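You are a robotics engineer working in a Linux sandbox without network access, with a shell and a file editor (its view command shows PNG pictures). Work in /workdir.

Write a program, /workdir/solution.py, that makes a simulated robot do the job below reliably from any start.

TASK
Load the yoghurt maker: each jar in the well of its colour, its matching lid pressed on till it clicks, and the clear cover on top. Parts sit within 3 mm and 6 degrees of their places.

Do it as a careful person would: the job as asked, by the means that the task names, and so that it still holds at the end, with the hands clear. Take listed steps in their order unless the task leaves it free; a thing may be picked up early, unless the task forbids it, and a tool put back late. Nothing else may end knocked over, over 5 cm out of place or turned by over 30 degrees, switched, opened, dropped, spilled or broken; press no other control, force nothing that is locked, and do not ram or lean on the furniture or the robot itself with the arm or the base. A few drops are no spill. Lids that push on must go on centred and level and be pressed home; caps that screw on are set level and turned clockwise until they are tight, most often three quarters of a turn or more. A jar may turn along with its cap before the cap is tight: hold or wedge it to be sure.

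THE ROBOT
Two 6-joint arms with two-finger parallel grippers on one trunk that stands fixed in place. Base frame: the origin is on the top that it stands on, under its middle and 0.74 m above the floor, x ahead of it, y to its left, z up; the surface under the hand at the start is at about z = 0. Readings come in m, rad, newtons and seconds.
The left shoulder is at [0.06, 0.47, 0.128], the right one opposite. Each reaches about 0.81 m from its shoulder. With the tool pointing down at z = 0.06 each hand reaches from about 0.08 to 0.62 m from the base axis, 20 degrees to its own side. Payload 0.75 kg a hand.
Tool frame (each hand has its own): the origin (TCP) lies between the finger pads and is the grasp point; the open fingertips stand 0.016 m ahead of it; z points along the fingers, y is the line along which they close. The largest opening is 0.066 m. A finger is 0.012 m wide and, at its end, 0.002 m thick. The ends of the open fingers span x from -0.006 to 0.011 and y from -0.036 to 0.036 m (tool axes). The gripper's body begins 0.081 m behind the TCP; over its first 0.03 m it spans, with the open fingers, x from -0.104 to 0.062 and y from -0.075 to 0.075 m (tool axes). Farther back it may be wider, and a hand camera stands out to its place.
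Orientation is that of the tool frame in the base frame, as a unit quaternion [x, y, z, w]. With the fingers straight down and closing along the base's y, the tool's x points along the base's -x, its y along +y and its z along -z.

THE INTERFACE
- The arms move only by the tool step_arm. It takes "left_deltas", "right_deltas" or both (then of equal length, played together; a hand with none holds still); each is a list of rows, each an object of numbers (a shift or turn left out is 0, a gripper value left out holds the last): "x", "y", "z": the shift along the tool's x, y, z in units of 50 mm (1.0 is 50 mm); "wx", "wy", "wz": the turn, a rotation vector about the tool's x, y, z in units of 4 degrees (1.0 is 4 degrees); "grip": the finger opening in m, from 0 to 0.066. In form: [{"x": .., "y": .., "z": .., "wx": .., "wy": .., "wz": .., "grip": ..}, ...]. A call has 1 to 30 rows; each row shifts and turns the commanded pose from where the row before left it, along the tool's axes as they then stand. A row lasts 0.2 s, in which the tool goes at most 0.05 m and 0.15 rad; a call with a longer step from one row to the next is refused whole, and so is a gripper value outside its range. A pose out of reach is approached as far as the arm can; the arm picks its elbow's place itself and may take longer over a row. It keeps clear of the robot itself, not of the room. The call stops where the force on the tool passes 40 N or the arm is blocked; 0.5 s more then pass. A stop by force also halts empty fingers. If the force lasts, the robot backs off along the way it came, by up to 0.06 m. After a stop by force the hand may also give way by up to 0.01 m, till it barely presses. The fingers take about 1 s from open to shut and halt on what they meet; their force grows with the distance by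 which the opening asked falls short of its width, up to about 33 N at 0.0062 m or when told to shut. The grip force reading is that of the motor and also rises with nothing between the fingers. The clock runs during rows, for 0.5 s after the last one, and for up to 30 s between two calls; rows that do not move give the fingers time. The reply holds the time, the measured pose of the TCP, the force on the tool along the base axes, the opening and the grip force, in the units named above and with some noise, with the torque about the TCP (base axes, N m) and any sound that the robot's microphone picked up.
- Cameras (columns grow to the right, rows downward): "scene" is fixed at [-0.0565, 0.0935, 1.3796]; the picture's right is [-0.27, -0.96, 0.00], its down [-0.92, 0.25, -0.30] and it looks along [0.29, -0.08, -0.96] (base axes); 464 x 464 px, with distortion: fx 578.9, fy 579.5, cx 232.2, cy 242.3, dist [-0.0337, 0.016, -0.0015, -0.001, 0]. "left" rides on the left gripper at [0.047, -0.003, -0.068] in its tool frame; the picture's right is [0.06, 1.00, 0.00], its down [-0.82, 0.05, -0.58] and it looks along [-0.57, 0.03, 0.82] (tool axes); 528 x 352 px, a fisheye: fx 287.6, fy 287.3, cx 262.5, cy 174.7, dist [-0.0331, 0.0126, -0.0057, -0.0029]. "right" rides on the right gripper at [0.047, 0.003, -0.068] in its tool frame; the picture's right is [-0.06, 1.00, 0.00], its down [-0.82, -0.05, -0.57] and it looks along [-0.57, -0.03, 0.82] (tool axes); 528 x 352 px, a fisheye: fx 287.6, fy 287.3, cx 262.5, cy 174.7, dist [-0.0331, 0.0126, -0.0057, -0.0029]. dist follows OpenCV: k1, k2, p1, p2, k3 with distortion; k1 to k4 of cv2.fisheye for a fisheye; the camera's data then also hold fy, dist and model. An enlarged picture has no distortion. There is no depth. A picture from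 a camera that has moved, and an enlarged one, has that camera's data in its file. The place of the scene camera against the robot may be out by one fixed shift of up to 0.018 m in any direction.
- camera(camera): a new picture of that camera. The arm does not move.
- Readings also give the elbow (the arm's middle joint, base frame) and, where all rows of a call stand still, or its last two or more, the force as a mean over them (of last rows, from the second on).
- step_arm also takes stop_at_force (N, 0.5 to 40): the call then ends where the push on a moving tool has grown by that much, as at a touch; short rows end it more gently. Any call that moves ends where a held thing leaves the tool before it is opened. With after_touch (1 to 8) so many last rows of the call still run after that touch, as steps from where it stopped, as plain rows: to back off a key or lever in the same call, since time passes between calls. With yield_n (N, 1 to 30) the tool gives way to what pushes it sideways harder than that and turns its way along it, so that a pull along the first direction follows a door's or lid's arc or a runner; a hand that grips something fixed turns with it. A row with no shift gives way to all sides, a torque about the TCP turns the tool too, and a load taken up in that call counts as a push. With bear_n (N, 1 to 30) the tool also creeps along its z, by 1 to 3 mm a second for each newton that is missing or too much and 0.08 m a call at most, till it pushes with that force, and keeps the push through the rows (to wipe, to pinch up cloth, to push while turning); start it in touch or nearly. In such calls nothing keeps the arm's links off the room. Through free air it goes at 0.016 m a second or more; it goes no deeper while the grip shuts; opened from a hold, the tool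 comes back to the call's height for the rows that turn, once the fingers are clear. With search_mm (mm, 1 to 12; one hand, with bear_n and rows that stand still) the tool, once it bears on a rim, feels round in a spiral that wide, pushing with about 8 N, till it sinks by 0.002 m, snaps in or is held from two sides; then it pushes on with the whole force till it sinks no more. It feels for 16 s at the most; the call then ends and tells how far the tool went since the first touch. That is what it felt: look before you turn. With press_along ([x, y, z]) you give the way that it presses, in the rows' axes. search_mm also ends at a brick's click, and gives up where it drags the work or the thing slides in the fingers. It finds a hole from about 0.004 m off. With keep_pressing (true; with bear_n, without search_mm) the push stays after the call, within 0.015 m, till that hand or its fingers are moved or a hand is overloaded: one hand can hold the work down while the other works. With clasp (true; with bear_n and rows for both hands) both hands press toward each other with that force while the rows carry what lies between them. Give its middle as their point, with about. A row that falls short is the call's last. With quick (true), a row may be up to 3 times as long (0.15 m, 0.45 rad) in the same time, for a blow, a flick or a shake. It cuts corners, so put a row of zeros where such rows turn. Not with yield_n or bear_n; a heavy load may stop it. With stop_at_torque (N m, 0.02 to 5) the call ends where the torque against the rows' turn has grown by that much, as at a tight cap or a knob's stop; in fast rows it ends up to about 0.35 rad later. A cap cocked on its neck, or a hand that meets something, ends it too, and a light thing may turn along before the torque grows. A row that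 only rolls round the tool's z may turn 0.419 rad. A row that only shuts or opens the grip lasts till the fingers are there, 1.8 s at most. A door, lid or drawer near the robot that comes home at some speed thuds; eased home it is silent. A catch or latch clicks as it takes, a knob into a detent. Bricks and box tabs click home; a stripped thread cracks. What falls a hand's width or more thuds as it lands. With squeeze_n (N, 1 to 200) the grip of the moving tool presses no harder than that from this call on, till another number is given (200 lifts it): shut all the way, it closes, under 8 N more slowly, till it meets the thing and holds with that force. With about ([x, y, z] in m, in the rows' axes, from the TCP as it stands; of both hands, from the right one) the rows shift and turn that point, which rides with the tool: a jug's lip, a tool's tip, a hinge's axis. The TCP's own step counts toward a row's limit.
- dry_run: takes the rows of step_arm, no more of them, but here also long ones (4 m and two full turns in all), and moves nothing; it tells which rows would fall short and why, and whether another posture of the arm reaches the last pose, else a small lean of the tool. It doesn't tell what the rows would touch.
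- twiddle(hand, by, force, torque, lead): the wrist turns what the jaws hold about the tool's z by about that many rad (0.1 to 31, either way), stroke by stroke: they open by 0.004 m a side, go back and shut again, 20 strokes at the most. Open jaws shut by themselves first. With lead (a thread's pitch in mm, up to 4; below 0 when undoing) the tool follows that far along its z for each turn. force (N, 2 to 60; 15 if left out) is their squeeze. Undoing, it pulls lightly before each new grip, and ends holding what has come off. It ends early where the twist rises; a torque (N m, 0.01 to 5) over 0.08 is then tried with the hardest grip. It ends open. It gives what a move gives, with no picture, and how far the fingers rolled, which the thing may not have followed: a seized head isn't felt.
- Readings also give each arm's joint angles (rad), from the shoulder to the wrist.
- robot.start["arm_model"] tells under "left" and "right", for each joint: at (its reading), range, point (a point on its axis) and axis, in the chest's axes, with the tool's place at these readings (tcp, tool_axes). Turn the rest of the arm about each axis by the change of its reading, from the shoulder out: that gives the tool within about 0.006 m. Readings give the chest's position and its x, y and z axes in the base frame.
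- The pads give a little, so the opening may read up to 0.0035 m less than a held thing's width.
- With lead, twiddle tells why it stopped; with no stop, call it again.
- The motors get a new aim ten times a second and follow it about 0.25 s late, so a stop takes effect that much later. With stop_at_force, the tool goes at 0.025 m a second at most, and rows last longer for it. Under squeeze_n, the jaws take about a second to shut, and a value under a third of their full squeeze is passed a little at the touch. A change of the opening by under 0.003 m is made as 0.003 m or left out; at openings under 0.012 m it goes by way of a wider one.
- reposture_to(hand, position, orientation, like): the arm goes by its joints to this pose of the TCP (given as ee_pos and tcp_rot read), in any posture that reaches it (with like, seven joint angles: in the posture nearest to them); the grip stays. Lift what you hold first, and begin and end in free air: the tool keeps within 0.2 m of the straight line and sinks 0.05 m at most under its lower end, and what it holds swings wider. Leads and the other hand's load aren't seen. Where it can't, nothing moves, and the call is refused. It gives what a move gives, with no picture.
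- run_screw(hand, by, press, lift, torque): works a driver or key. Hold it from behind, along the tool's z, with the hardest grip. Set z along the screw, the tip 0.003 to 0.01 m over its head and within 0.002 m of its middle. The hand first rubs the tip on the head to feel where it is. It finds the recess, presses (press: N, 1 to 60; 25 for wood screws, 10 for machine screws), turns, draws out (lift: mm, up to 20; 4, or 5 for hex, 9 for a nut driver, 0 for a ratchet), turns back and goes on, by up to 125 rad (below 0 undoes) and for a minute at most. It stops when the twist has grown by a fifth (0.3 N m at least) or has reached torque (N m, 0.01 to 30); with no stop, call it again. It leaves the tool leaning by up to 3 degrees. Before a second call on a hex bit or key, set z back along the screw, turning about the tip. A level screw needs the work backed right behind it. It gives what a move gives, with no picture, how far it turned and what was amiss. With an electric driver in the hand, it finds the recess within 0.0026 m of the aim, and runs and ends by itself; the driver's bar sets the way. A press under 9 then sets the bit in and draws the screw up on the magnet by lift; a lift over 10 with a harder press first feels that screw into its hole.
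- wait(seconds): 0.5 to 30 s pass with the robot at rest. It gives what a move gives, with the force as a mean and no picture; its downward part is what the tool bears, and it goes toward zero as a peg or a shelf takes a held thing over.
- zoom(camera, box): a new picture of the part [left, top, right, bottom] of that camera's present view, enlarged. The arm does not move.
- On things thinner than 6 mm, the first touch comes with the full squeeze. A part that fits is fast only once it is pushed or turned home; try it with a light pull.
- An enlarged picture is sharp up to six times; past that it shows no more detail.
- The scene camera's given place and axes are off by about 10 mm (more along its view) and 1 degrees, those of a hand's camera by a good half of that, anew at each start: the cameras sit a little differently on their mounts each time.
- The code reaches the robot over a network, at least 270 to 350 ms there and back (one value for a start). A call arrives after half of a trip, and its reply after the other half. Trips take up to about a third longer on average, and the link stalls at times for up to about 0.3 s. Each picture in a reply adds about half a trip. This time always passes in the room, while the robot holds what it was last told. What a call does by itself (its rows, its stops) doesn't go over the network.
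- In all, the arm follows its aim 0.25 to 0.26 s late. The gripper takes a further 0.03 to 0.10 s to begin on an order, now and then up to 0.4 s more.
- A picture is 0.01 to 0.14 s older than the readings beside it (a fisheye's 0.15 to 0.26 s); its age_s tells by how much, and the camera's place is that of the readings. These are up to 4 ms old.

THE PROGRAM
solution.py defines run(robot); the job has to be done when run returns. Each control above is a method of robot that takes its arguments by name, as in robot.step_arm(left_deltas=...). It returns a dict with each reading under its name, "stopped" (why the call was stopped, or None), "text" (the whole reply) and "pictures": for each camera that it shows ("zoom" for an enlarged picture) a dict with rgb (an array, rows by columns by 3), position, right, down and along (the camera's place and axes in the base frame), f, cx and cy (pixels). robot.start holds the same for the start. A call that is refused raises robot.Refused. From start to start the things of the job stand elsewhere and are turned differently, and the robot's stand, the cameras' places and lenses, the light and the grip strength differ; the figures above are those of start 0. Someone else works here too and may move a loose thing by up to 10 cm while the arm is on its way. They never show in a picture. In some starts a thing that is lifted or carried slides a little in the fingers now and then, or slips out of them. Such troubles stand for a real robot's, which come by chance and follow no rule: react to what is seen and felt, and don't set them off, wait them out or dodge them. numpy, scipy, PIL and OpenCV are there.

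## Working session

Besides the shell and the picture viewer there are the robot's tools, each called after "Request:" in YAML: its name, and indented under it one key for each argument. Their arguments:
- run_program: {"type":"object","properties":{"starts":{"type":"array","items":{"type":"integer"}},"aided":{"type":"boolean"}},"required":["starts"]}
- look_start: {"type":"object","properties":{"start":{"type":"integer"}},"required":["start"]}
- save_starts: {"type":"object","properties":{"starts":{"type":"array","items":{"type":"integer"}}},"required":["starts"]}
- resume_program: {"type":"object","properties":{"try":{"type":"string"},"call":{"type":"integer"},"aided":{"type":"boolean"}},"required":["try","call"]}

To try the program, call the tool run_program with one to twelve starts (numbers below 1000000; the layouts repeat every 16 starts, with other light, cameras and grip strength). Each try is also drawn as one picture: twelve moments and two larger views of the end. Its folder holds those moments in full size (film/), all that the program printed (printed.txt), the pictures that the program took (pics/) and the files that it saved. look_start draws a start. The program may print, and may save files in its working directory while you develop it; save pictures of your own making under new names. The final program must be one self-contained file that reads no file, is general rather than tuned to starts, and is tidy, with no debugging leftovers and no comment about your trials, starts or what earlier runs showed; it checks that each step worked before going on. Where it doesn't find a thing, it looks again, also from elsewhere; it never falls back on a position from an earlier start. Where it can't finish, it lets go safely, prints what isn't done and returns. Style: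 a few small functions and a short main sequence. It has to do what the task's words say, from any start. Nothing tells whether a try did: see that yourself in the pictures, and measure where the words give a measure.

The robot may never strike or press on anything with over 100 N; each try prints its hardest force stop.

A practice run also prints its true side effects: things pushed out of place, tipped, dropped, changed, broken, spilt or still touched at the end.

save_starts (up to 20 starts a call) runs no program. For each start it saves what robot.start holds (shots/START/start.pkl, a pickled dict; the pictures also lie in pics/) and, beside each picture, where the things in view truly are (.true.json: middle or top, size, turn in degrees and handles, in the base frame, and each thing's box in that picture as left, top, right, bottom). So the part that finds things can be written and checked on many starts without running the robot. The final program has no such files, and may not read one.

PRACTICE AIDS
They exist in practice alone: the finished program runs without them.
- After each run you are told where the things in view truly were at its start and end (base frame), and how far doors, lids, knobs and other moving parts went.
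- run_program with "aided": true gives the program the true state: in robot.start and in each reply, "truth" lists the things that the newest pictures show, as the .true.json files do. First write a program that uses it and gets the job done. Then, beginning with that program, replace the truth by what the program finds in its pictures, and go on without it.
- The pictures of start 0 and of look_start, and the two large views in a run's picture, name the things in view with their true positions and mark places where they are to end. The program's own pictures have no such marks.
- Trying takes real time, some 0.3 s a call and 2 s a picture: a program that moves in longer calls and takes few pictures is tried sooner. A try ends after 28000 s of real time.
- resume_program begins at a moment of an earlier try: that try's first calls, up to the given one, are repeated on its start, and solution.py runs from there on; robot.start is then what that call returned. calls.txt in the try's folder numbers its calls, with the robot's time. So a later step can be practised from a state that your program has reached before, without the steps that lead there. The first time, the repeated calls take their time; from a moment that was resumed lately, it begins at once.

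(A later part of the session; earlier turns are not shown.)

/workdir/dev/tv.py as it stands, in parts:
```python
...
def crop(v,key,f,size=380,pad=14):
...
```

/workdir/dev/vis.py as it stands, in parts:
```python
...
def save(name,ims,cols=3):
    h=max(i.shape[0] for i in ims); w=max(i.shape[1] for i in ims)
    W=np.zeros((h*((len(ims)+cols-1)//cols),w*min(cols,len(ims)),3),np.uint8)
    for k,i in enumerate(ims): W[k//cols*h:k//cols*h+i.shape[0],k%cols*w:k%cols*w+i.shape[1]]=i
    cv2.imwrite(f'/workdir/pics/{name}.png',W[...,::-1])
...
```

View /workdir/runs/027_start125/film.png

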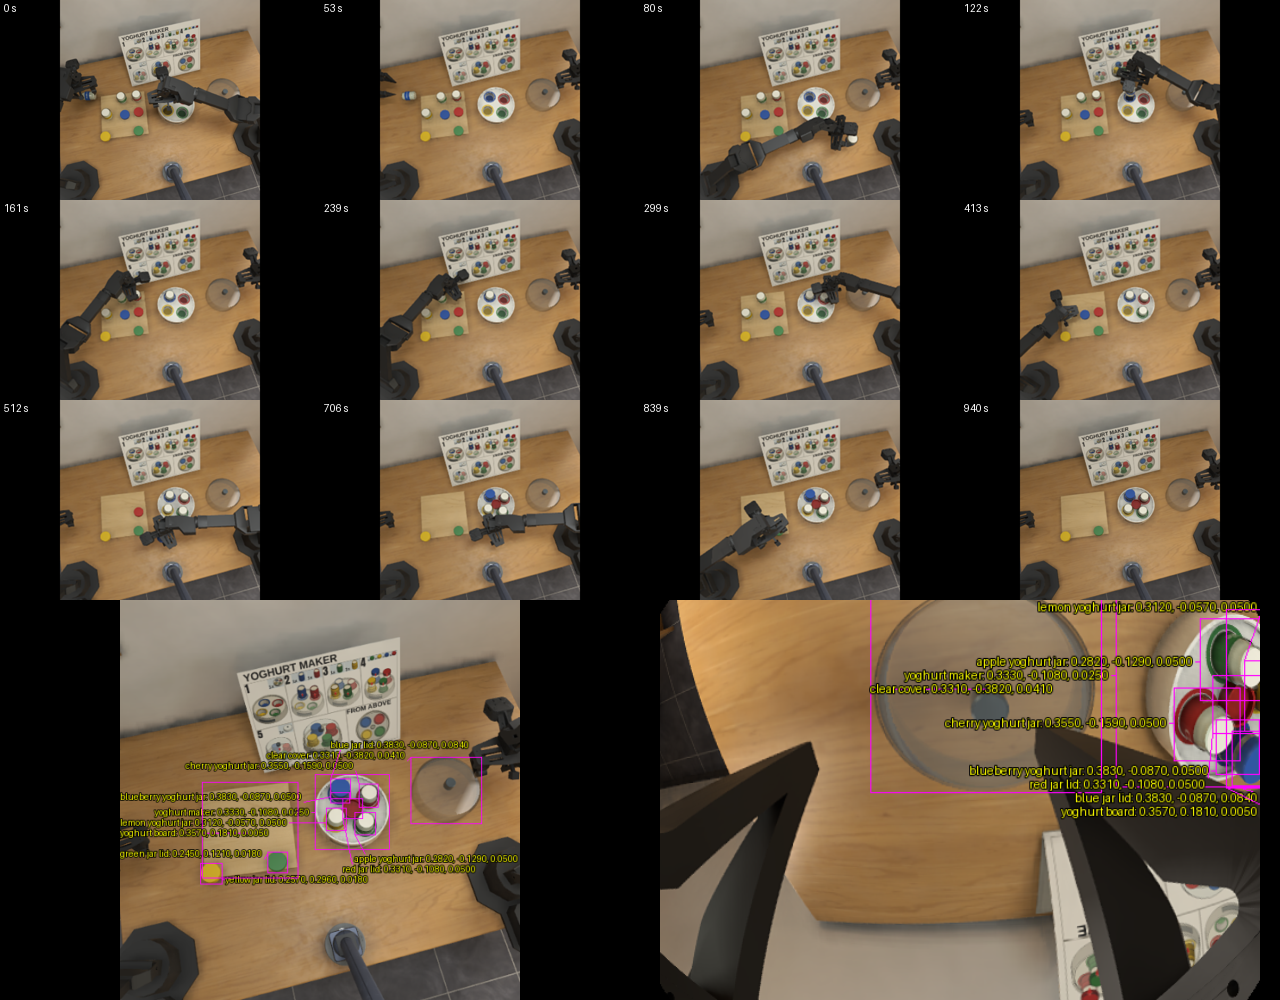

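```bash
cd /workdir; sed -n 1,383p runs/027_start125/calls.txt | awk '{printf "%s:%s:%s  ", $1,$2,substr($4,1,4)} END{print ""}'; ls runs/027_start125/pics | grep png | tr '\n' ' '
```

```text
1:2.1:step  2:5.5:step  3:7.8:step  4:8.2:came  5:10.0:step  6:10.4:came  7:12.5:step  8:12.8:came  9:15.1:step  10:15.5:came  11:18.6:step  12:20.8:step  13:21.2:came  14:23.1:step  15:24.5:step  16:24.9:came  17:27.0:step  18:27.4:came  19:29.7:step  20:30.0:came  21:33.1:step  22:53.3:step  23:53.7:came  24:54.5:dry_  25:56.8:step  26:57.2:came  27:59.1:step  28:59.5:came  29:61.3:step  30:61.6:came  31:63.7:step  32:64.1:came  33:66.7:step  34:73.6:step  35:78.3:step  36:79.6:step  37:80.0:came  38:82.5:step  39:86.0:step  40:87.5:step  41:89.5:step  42:90.9:step  43:92.7:step  44:99.5:step  45:102.7:step  46:103.1:came  47:103.8:dry_  48:105.7:step  49:106.1:came  50:108.2:step  51:108.5:came  52:110.3:step  53:110.7:came  54:113.1:step  55:113.5:came  56:116.1:step  57:121.8:step  58:122.2:came  59:124.8:step  60:125.2:came  61:127.2:step  62:127.7:came  63:129.5:step  64:129.9:came  65:132.4:step  66:132.8:came  67:135.6:step  68:137.9:step  69:138.2:came  70:140.2:step  71:142.3:step  72:143.6:step  73:143.9:came  74:153.2:step  75:157.6:step  76:158.1:came  77:158.9:dry_  78:160.9:step  79:161.3:came  80:163.1:step  81:163.5:came  82:165.2:step  83:165.6:came  84:167.4:step  85:167.8:came  86:169.9:step  87:170.3:came  88:173.4:step  89:174.7:step  90:176.8:step  91:178.5:step  92:183.0:step  93:185.3:step  94:185.7:came  95:187.6:step  96:188.0:came  97:190.0:step  98:190.4:came  99:192.8:step  100:193.1:came  101:196.1:step  102:198.4:step  103:198.9:came  104:200.7:step  105:201.1:came  106:203.4:step  107:203.8:came  108:205.9:step  109:206.3:came  110:209.4:step  111:226.4:step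  112:226.8:came  113:227.7:dry_  114:229.8:step  115:230.3:came  116:232.3:step  117:232.6:came  118:234.3:step  119:234.7:came  120:236.5:step  121:236.9:came  122:239.0:step  123:239.4:came  124:242.0:step  125:245.0:step  126:245.3:came  127:247.7:step  128:251.2:step  129:252.5:step  130:254.6:step  131:256.2:step  132:257.7:step  133:262.4:step  134:267.3:step  135:268.6:step  136:269.0:came  137:269.7:dry_  138:271.6:step  139:271.9:came  140:274.0:step  141:274.4:came  142:276.2:step  143:276.6:came  144:279.1:step  145:279.4:came  146:282.0:step  147:284.8:step  148:285.2:came  149:287.9:step  150:288.3:came  151:290.4:step  152:290.8:came  153:293.7:step  154:294.0:came  155:296.7:step  156:299.1:step  157:299.5:came  158:301.4:step  159:303.4:step  160:305.4:step  161:305.8:came  162:312.5:step  163:315.2:step  164:315.6:came  165:316.3:dry_  166:318.3:step  167:318.7:came  168:320.8:step  169:321.2:came  170:323.0:step  171:323.4:came  172:325.6:step  173:326.0:came  174:328.6:step  175:332.3:step  176:333.7:step  177:334.1:came  178:336.6:step  179:340.1:step  180:341.4:step  181:343.6:step  182:344.9:step  183:346.5:step  184:351.0:step  185:356.1:step  186:356.5:came  187:357.3:dry_  188:359.2:step  189:359.6:came  190:361.6:step  191:362.1:came  192:363.9:step  193:364.3:came  194:366.6:step  195:367.0:came  196:369.6:step  197:374.2:step  198:374.6:came  199:376.5:step  200:376.9:came  201:379.5:step  202:380.0:came  203:382.1:step  204:382.6:came  205:384.4:step  206:384.9:came  207:387.8:step  208:388.1:came  209:390.7:step  210:393.0:step  211:393.3:came  212:396.0:step  213:398.1:step  214:400.1:step  215:400.4:came  216:402.4:step  217:405.3:step  218:407.6:step  219:408.0:came  220:408.8:dry_  221:410.7:step  222:411.0:came  223:413.1:step  224:413.4:came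  225:415.3:step  226:415.6:came  227:417.9:step  228:418.4:came  229:421.0:step  230:424.7:step  231:426.0:step  232:426.4:came  233:428.3:step  234:428.7:came  235:431.3:step  236:431.8:came  237:434.0:step  238:434.3:came  239:436.2:step  240:436.6:came  241:439.2:step  242:439.7:came  243:442.4:step  244:444.7:step  245:445.0:came  246:446.9:step  247:449.0:step  248:450.4:step  249:450.9:came  250:453.9:step  251:456.6:step  252:457.9:step  253:458.3:came  254:459.0:dry_  255:461.0:step  256:461.4:came  257:463.0:step  258:463.4:came  259:465.3:step  260:465.7:came  261:467.4:step  262:467.8:came  263:470.1:step  264:470.5:came  265:473.0:step  266:475.6:step  267:476.0:came  268:478.3:step  269:481.8:step  270:483.1:step  271:485.2:step  272:486.3:step  273:488.3:step  274:492.9:step  275:497.9:step  276:499.5:step  277:499.9:came  278:500.5:dry_  279:502.4:step  280:502.9:came  281:504.8:step  282:505.1:came  283:506.9:step  284:507.2:came  285:509.4:step  286:509.8:came  287:512.3:step  288:514.8:step  289:516.1:step  290:516.4:came  291:518.6:step  292:518.9:came  293:520.8:step  294:521.2:came  295:523.0:step  296:523.5:came  297:525.9:step  298:526.3:came  299:528.1:step  300:528.5:came  301:530.4:step  302:530.7:came  303:533.2:step  304:533.6:came  305:536.4:step  306:538.1:step  307:540.3:step  308:541.4:step  309:547.9:step  310:551.1:step  311:552.4:step  312:552.8:came  313:553.5:dry_  314:555.6:step  315:556.0:came  316:558.0:step  317:558.3:came  318:560.1:step  319:560.4:came  320:562.6:step  321:563.0:came  322:565.5:step  323:568.8:step  324:570.1:step  325:570.5:came  326:572.9:step  327:576.4:step  328:577.6:step  329:579.8:step  330:580.9:step  331:582.9:step  332:587.5:step  333:592.4:step  334:593.7:step  335:594.1:came  336:594.8:dry_  337:596.8:step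  338:597.2:came  339:599.1:step  340:599.4:came  341:601.1:step  342:601.5:came  343:603.6:step  344:604.1:came  345:606.6:step  346:609.7:step  347:610.9:step  348:613.1:step  349:614.8:step  350:619.9:step  351:622.2:step  352:622.5:came  353:624.6:step  354:625.0:came  355:627.0:step  356:627.3:came  357:629.6:step  358:630.0:came  359:633.2:step  360:635.5:step  361:635.9:came  362:637.8:step  363:638.1:came  364:640.1:step  365:640.5:came  366:642.7:step  367:643.1:came  368:646.1:step  369:647.5:step  370:656.2:step  371:656.6:came  372:658.8:step  373:659.3:came  374:663.0:step  375:663.4:came  376:665.8:step  377:666.2:came  378:669.3:step  379:671.8:step  380:672.2:came  381:674.4:step  382:674.8:came  383:678.4:step  
000_left.png 000_right.png 000_scene.png 005_left.png 007_left.png 010_left.png 012_left.png 016_right.png 020_right.png 022_right.png 025_right.png 029_left.png 032_left.png 035_left.png 037_left.png 039_left.png 047_left.png 059_right.png 063_right.png 065_right.png 067_right.png 070_right.png 074_right.png 076_right.png 078_right.png 081_right.png 083_right.png 087_right.png 091_right.png 095_left.png 098_left.png 101_left.png 103_left.png 105_left.png 108_left.png 116_left.png 118_left.png 120_left.png 123_left.png 126_right.png 128_right.png 131_right.png 133_right.png 137_left.png 140_left.png 142_left.png 144_left.png 146_left.png 149_left.png 152_left.png 164_right.png 167_right.png 169_right.png 171_right.png 173_right.png 177_right.png 179_right.png 181_right.png 183_right.png 187_right.png 191_right.png 195_left.png 198_left.png 200_left.png 202_left.png 204_left.png 209_left.png 219_right.png 222_right.png 224_right.png 226_right.png 228_right.png 232_right.png 234_right.png 236_right.png 238_right.png 240_right.png 242_right.png 246_right.png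 250_right.png 254_left.png 257_left.png 260_left.png 262_left.png 264_left.png 268_left.png 270_left.png 272_left.png 274_left.png 277_left.png 279_left.png 282_left.png 286_left.png 290_left.png 294_left.png 296_left.png 298_left.png 300_left.png 302_left.png 305_left.png 316_right.png 319_right.png 321_right.png 323_right.png 325_right.png 330_right.png 332_right.png 334_right.png 336_right.png 338_right.png 340_right.png 342_right.png 344_right.png 353_left.png 356_left.png 358_left.png 360_left.png 362_left.png 367_left.png 377_right.png 380_right.png 383_right.png 385_right.png 387_right.png 395_left.png 397_left.png 399_left.png 401_left.png 405_right.png 407_right.png 409_right.png 411_right.png 415_left.png 417_left.png 419_left.png 421_left.png 425_right.png 427_right.png 429_right.png 431_right.png 435_right.png 442_left.png 444_left.png 446_left.png 448_left.png 451_right.png 453_right.png 455_right.png 457_right.png 461_left.png 463_left.png 465_left.png 467_left.png 470_right.png 472_right.png 474_right.png 476_right.png 480_left.png 482_left.png 484_left.png 486_left.png 489_right.png 491_right.png 493_right.png 495_right.png 498_left.png 500_left.png 502_left.png 504_left.png 508_right.png 510_right.png 512_right.png 514_right.png 517_left.png 519_left.png 521_left.png 524_left.png 527_right.png 529_right.png 531_right.png 533_right.png 536_left.png 538_left.png 540_left.png 542_left.png 545_right.png 547_right.png 550_right.png 552_right.png 
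```

```bash
cd /workdir; python3 -c "
from PIL import Image
names=['385_right','387_right','405_right','407_right']
ims=[Image.open(f'runs/027_start125/pics/{n}.png') for n in names]
W,H=ims[0].size
o=Image.new('RGB',(2*W,2*H))
for i,m in enumerate(ims): o.paste(m,((i%2)*W,(i//2)*H))
o.save('/tmp/v125.png')
"; ls dev src; cat dev/build.sh
```

```text
dev:
a1.py
a2.py
a3.py
a4.py
axes.pkl
b3.py
b4.py
b5.py
b6.py
b7.py
b8.py
b9.py
base.py
bench.pkl
bh.py
bs.py
build.sh
calls.py
colours.pkl
cover.pkl
dbg.py
e1.py
e2.py
e3.py
e4.py
e5.py
ed.py
exp_cover.py
exp_drop.py
exp_dry.py
exp_tip.py
final_v2.py
first.pkl
kin.py
layouts.pkl
mkbench.py
mksurvey.py
mont.py
moves.py
p1_old.py
rc.py
rv.py
sol.py
st.py
survey.pkl
t1.py
t10.py
t11.py
t12.py
t13.py
t14.py
t15.py
t16.py
t17.py
t18.py
t19.py
t2.py
t20.py
t21.py
t22.py
t23.py
t24.py
t25.py
t3.py
t30.py
t31.py
t32.py
t33.py
t34.py
t35.py
t36.py
t37.py
t38.py
t39.py
t4.py
t40.py
t41.py
t42.py
t43.py
t5.py
t6.py
t7.py
t8.py
t9.py
tv.py
vis.py
x1.py
x2.py
x3.py
x4.py

src:
p1_vision.py
p2_motion.py
p3_task.py
#!/bin/sh
# build.sh [extra files]: solution.py from src parts (+ dev tails)
cd /workdir; cat src/p1_vision.py src/p2_motion.py src/p3_task.py > dev/sol.py; cat dev/sol.py "$@" > solution.py
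```

View /tmp/v125.png

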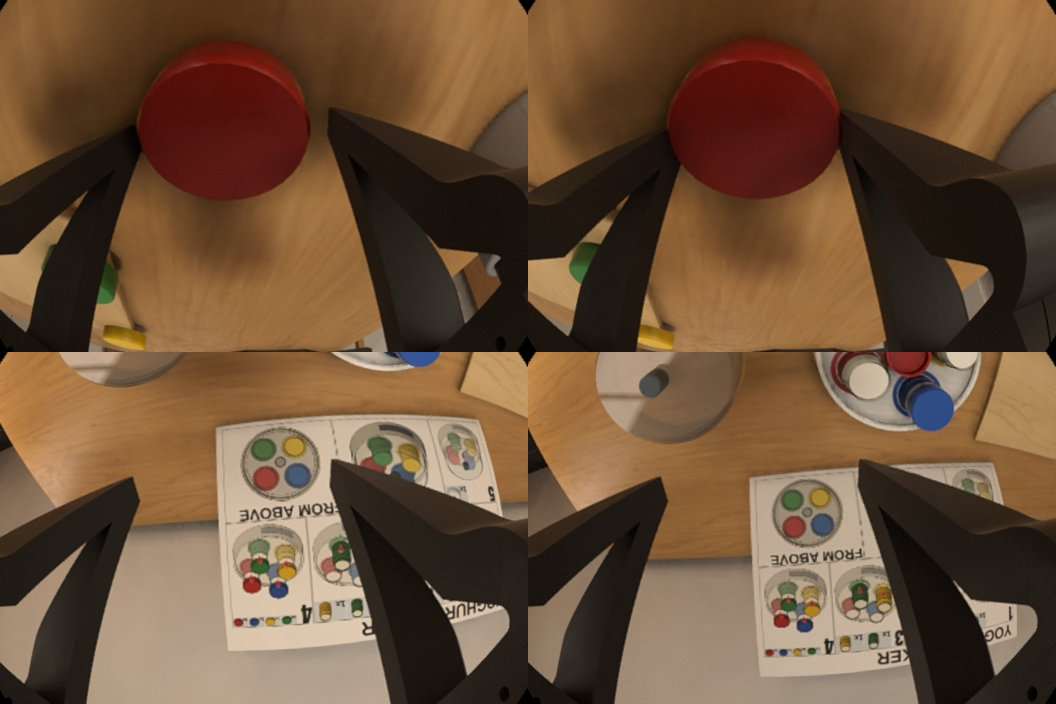

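```bash
cd /workdir; python3 -c "
from PIL import Image
names=['409_right','411_right','425_right','427_right','429_right','431_right']
ims=[Image.open(f'runs/027_start125/pics/{n}.png') for n in names]
W,H=ims[0].size
o=Image.new('RGB',(2*W,3*H))
for i,m in enumerate(ims): o.paste(m,((i%2)*W,(i//2)*H))
o.save('/tmp/v125.png')
"; cat dev/dbg.py; cat dev/exp_drop.py; cat dev/rv.py; cat dev/ed.py
```

```text
# ======== dev tail
import sys, pickle, traceback, time
np.set_printoptions(precision=1,suppress=True,linewidth=200)
NAMES={('jar','blue'):'blueberry yoghurt jar',('jar','red'):'cherry yoghurt jar',('jar','green'):'apple yoghurt jar',('jar','yellow'):'lemon yoghurt jar',('maker',None):'yoghurt maker',('cover',None):'clear cover',('board',None):'yoghurt board',('leaflet',None):'yoghurt leaflet'}|{('lid',c):c+' jar lid' for c in COLOURS}
class Logger:
    def __init__(s,robot):
        s.r=robot; s.start=robot.start; s.Refused=robot.Refused; s.log=[('start',{},robot.start)]; s.last=dict(robot.start); s.T={}; s.notes=[]; s.lines=[]
    def __getattr__(s,n):
        f=getattr(s.r,n)
        def g(**k):
            r=f(**k); s.log.append((n,k,r)); s.last.update(r)
            for t in r.get('truth',[]): s.T[t['name']]=t
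            if r.get('stopped') or r.get('heard'): say('   !',n,str(r.get('stopped'))[:110],r.get('heard'))
            return r
        return g
def say(*a): LG.lines.append('[%d] '%(len(LG.log)-1)+' '.join(map(str,a)))
def tc(key):
    t=LG.T.get(NAMES[key]); return (1000*np.array(t['centre']),t['tilt']) if t else (np.full(3,np.nan),np.nan)
def seat_err(key):
    m=LG.T.get(NAMES[MAKER])
    if not m: return ''
    M=shift(*1000*np.array(m['centre'][:2]))@turn(z=m['yaw']); c,t=tc(key)
    return '%s t%s'%(c-middle(key[0],seat(M,key)),t)
def wrapf(name,after=None,before=None):
    f=globals()[name]
    def g(*a,**k):
        if before: before(*a,**k)
        r=f(*a,**k)
        if after: after(r,*a,**k)
        return r
    globals()[name]=g
def note(kind,view,key,fit): LG.notes.append((len(LG.log)-1,kind,key,fit,view.eye,view.tool))
wrapf('plan',lambda m,h,s,key:say('PLAN',title(key),m.hand.side,'tilt',m.tilt,'roll',m.roll,'to',m.target[:3,3],'final' if m.final else ''))
def okey(o): return [k for k in OUTLINE if OUTLINE[k] is o or k==MAKER and o is LOADED_MAKER][0]
wrapf('track',lambda f,v,o,g,*a:(note('track',v,okey(o),f),say('  track',title(okey(o)),'s%d q%d'%(100*f.support,100*f.quality),gap(g,onto(g,f.pose)))))
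wrapf('see_maker',lambda r,v,s,k:note('maker',v,MAKER,Fit(r,0,0)))
wrapf('take',lambda r,m,s,key:say(' took',r,'w %.1f'%m.hand.width,gap(np.linalg.inv(grasp(key[0],m.tilt)),m.hand.hold) if r else ''))
wrapf('survey',lambda r,h,w,s,**k:(LG.notes.append((len(LG.log)-1,'scene',dict(s),[(x.nominal,x.mount) for x in h])),say('SURVEY missing',[k for k in w if k not in s],[(gap(x.nominal,x.mount.pose)[:3],round(x.mount.support,2)) for x in h])))
wrapf('over_seat',lambda r,h,s:(LG.notes.append((len(LG.log)-1,'over',h.load,Fit(h.pose@h.hold,0,0),h.pose@h.mount.pose,h.pose)),say('   off',s[MAKER][:3,:3]@r[:3,3] if 0 else turn(z=bearing(s[MAKER][:3,0]))[:3,:3]@r[:3,3],'t%.1f'%lean(r),'true',seat_err(h.load),'Fz',LG.last[h.side+'_force'][2])))
wrapf('enter',lambda r,h,s:say(' entered'))
wrapf('press',lambda r,h,f:say(' press',f,h.clicked,'F',LG.last[h.side+'_force']))
_z=[0]
wrapf('bear',lambda r,h,*a,**k:say(' bear',a,k,'moved',h.pose[:3,3]-_z[0],'F',LG.last[h.side+'_force']),lambda h,*a,**k:_z.__setitem__(0,h.pose[:3,3]))
wrapf('is_seated',lambda r,h,s,k:say(' SEATED',r,title(k),turn(z=bearing(s[MAKER][:3,0]))[:3,:3]@(np.linalg.inv(seat(s[MAKER],k))@s[k])[:3,3],'t%.1f'%lean(np.linalg.inv(s[MAKER])@s[k]),'true',seat_err(k)))
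_k=[0]
wrapf('set_down',lambda r,m,s:say(' set down',middle(_k[0][0],s[_k[0]]),tc(_k[0])),lambda m,s:_k.__setitem__(0,m.hand.load))
_h=[0]
wrapf('see_load',lambda r,h,**k:None if _h[0] is h.hold or k else say('  HOLD',gap(_h[0],h.hold)),lambda h,**k:_h.__setitem__(0,h.hold))
_print=print
def print(*a): _print(*a); say('PRINT',*a)
_run=run
def run(robot):
    global LG
    LG=Logger(robot)
    try: (globals().get('experiment') or _run)(LG)
    except Exception: say(traceback.format_exc()); _print(traceback.format_exc()[-120:])
    finally:
        pickle.dump(LG.log,open('log.pkl','wb')); pickle.dump([tuple(tuple(x) if isinstance(x,Fit) else x for x in n) if n[1]!='scene' else (n[0],n[1],n[2],[(a,tuple(b)) for a,b in n[3]]) for n in LG.notes],open('notes.pkl','wb')); open('trace.txt','w').write('\n'.join(LG.lines)+'\n')

_over=over_seat; _n={}
DROPS={('jar','red'):1,('jar','yellow'):3,COVER:1}
def over_seat(hand,scene):
    k=hand.load; _n[k]=_n.get(k,0)+1
    if DROPS.get(k)==_n[k]: say('DROP',k); hand.grip(OPEN)
    return _over(hand,scene)
"""rebuild views + fits of a run from notes.pkl: usage rv.py RUN idx... [RUN idx...]"""
import sys; sys.path.insert(0,'/workdir/dev')
from tv import *
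def load(run):
    log=vis.load(run); notes=pickle.load(open(f'/workdir/runs/{run}/notes.pkl','rb')); return log,notes
def view_at(log,notes,i):
    ns=[n for n in notes if n[0]==i and n[1]!='scene']
    name,k,r=log[i]; side=k['camera']; p=r['pictures'][side]
    w=[x[2][side+'_grip_width'] for x in log[:i] if side+'_grip_width' in x[2]][-1]*1000
    sc=[n for n in notes if n[1]=='scene']; sc=([n for n in sc if n[0]<=i] or sc)[-1]; nom,m=sc[3][side=='right']
    v=snapshot(p,nom,m[0],w); v.pic=p; v.side=side; v.width=w
    v.truth={t['name']:t for x in log[:i+1] for t in x[2].get('truth',[])}
    return v,[(n[2],Fit(*n[3])) for n in ns if n[3][0] is not None]
if __name__=='__main__':
    ims=[]; s=1.45 if len([a for a in sys.argv[1:] if '_' not in a])<=4 else 1
    for a in sys.argv[1:]:
        if '_' in a: log,notes=load(a); continue
        v,fits=view_at(log,notes,int(a)); im=overlay(v,[] if os.environ.get('RAW') else list(dict(fits).items()),s); cv2.putText(im,a,(3,14),0,.5,(255,255,255),1); ims.append(im)
    vis.save('rv',ims,2 if s>1 else 3)
def edit(p,pairs):
    s=open(p).read()
    for a,b in pairs:
        if s.count(a)!=1: print('SKIPPED',p,s.count(a),a[:70]); continue
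        s=s.replace(a,b)
    open(p,'w').write(s)
```

View /tmp/v125.png

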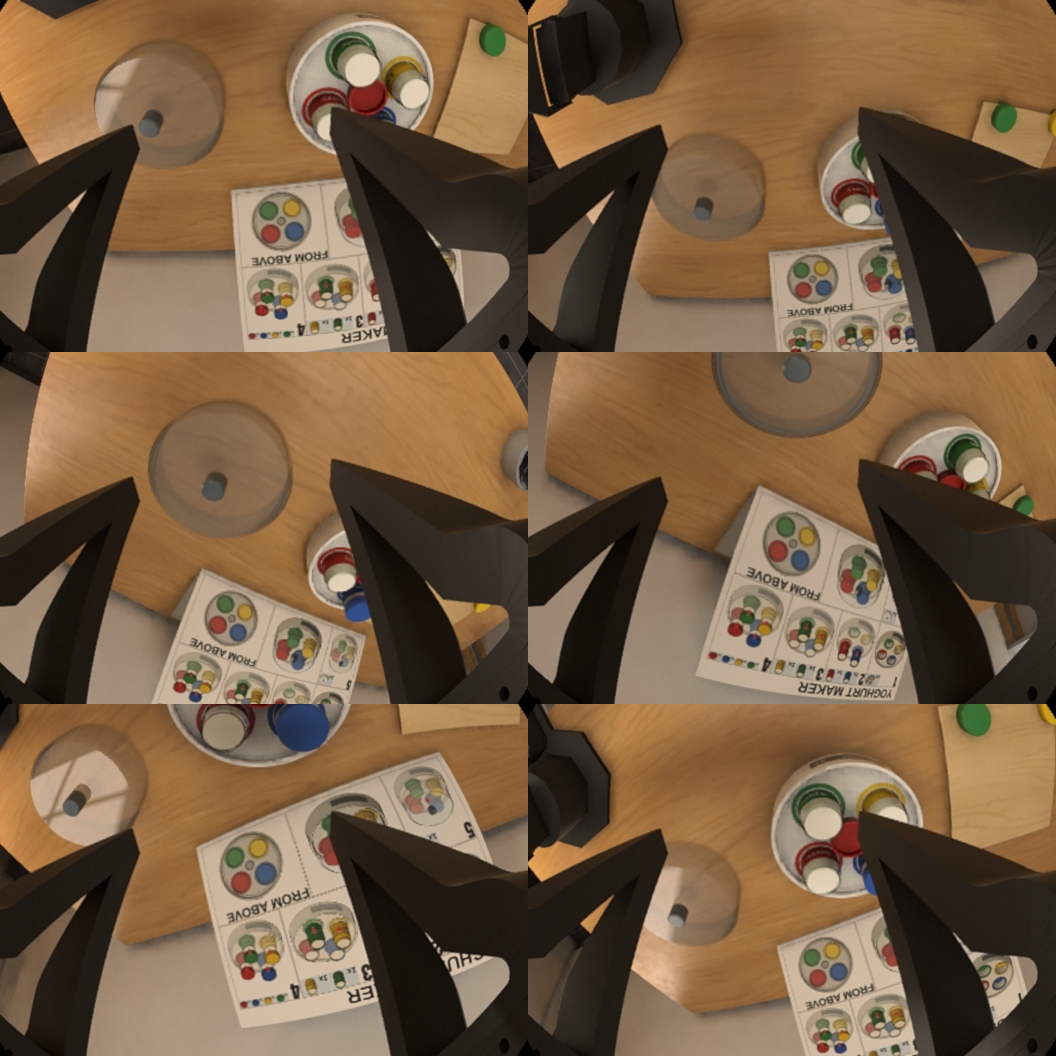

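```bash
cd /workdir; python3 -c "
from PIL import Image
a=Image.open('runs/027_start125/pics/409_right.png').crop((300,30,440,150)).resize((700,600),Image.LANCZOS)
b=Image.open('runs/027_start125/pics/407_right.png').crop((310,0,450,120)).resize((700,600),Image.LANCZOS)
o=Image.new('RGB',(1400,600)); o.paste(a,(0,0)); o.paste(b,(700,0)); o.save('/tmp/v125.png')
"; for d in runs/0{16,17,18,19,20,21,23,25,27}_*; do grep -H "Setback" $d/printed.txt 2>/dev/null; done | sed 's#runs/##; s#/printed.txt:Setback##' | sort | uniq -c | awk '{$1=$1};1' | head -70; ls runs | cut -c1-3 | uniq -c | awk '{printf "%s:%s ",$2,$1}'
```

```text
1 016_start64: the yellow lid is not where it was
1 016_start66: the cover left the hand
1 016_start69: the yellow jar is not where it was
1 016_start75: the blue jar left the hand
1 016_start77: the maker is not where it was
3 018_start64: the red jar is not where it was
1 018_start64: the red jar is nowhere to be seen
1 018_start64: the red jar left the hand
2 018_start70: no safe way to take the blue lid
1 018_start70: the blue lid is not where it was
1 018_start70: the blue lid is nowhere to be seen
1 018_start70: the blue lid left the hand
1 018_start70: the red jar is nowhere to be seen
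1 018_start70: the red jar left the hand
1 018_start79: the red jar is not where it was
3 018_start79: the red jar is nowhere to be seen
1 018_start79: the red jar left the hand
1 019_start81: the cover left the hand
1 019_start83: the green lid is not where it was
3 019_start85: the cover is not where it was
2 019_start85: the cover is nowhere to be seen
1 019_start89: the maker is not where it was
1 019_start90: the blue jar left the hand
1 020_start103: the blue jar is not where it was
1 020_start93: the red jar is not where it was
4 020_start95: the yellow lid is not in the grip
1 020_start95: the yellow lid is not where it was
1 020_start96: the blue jar left the hand
1 020_start96: the yellow jar left the hand
1 020_start99: the blue jar left the hand
1 025_start104: the blue lid is not where it was
1 025_start105: the green lid is not where it was
1 025_start105: the yellow jar left the hand
1 025_start108: the cover is nowhere to be seen
1 025_start108: the green jar left the hand
1 025_start108: the maker is not where it was
1 025_start110: the blue jar left the hand
1 025_start111: the blue lid is not where it was
1 025_start119: the blue jar left the hand
1 027_start122: the green jar left the hand
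1 027_start122: the green lid is not where it was
3 027_start125: no safe way to take the red lid
1 027_start125: the red jar left the hand
1 027_start125: the red lid is not where it was
1 027_start125: the red lid left the hand
1 027_start127: the cover is not where it was
1 027_start127: the yellow jar left the hand
1 027_start131: the blue jar left the hand
1 027_start131: the yellow jar left the hand
002:1 003:1 004:2 005:1 008:1 009:12 010:1 011:3 012:3 013:4 014:8 015:3 016:12 017:1 018:3 019:12 020:12 021:1 022:1 023:1 024:1 025:10 026:3 027:12 
```

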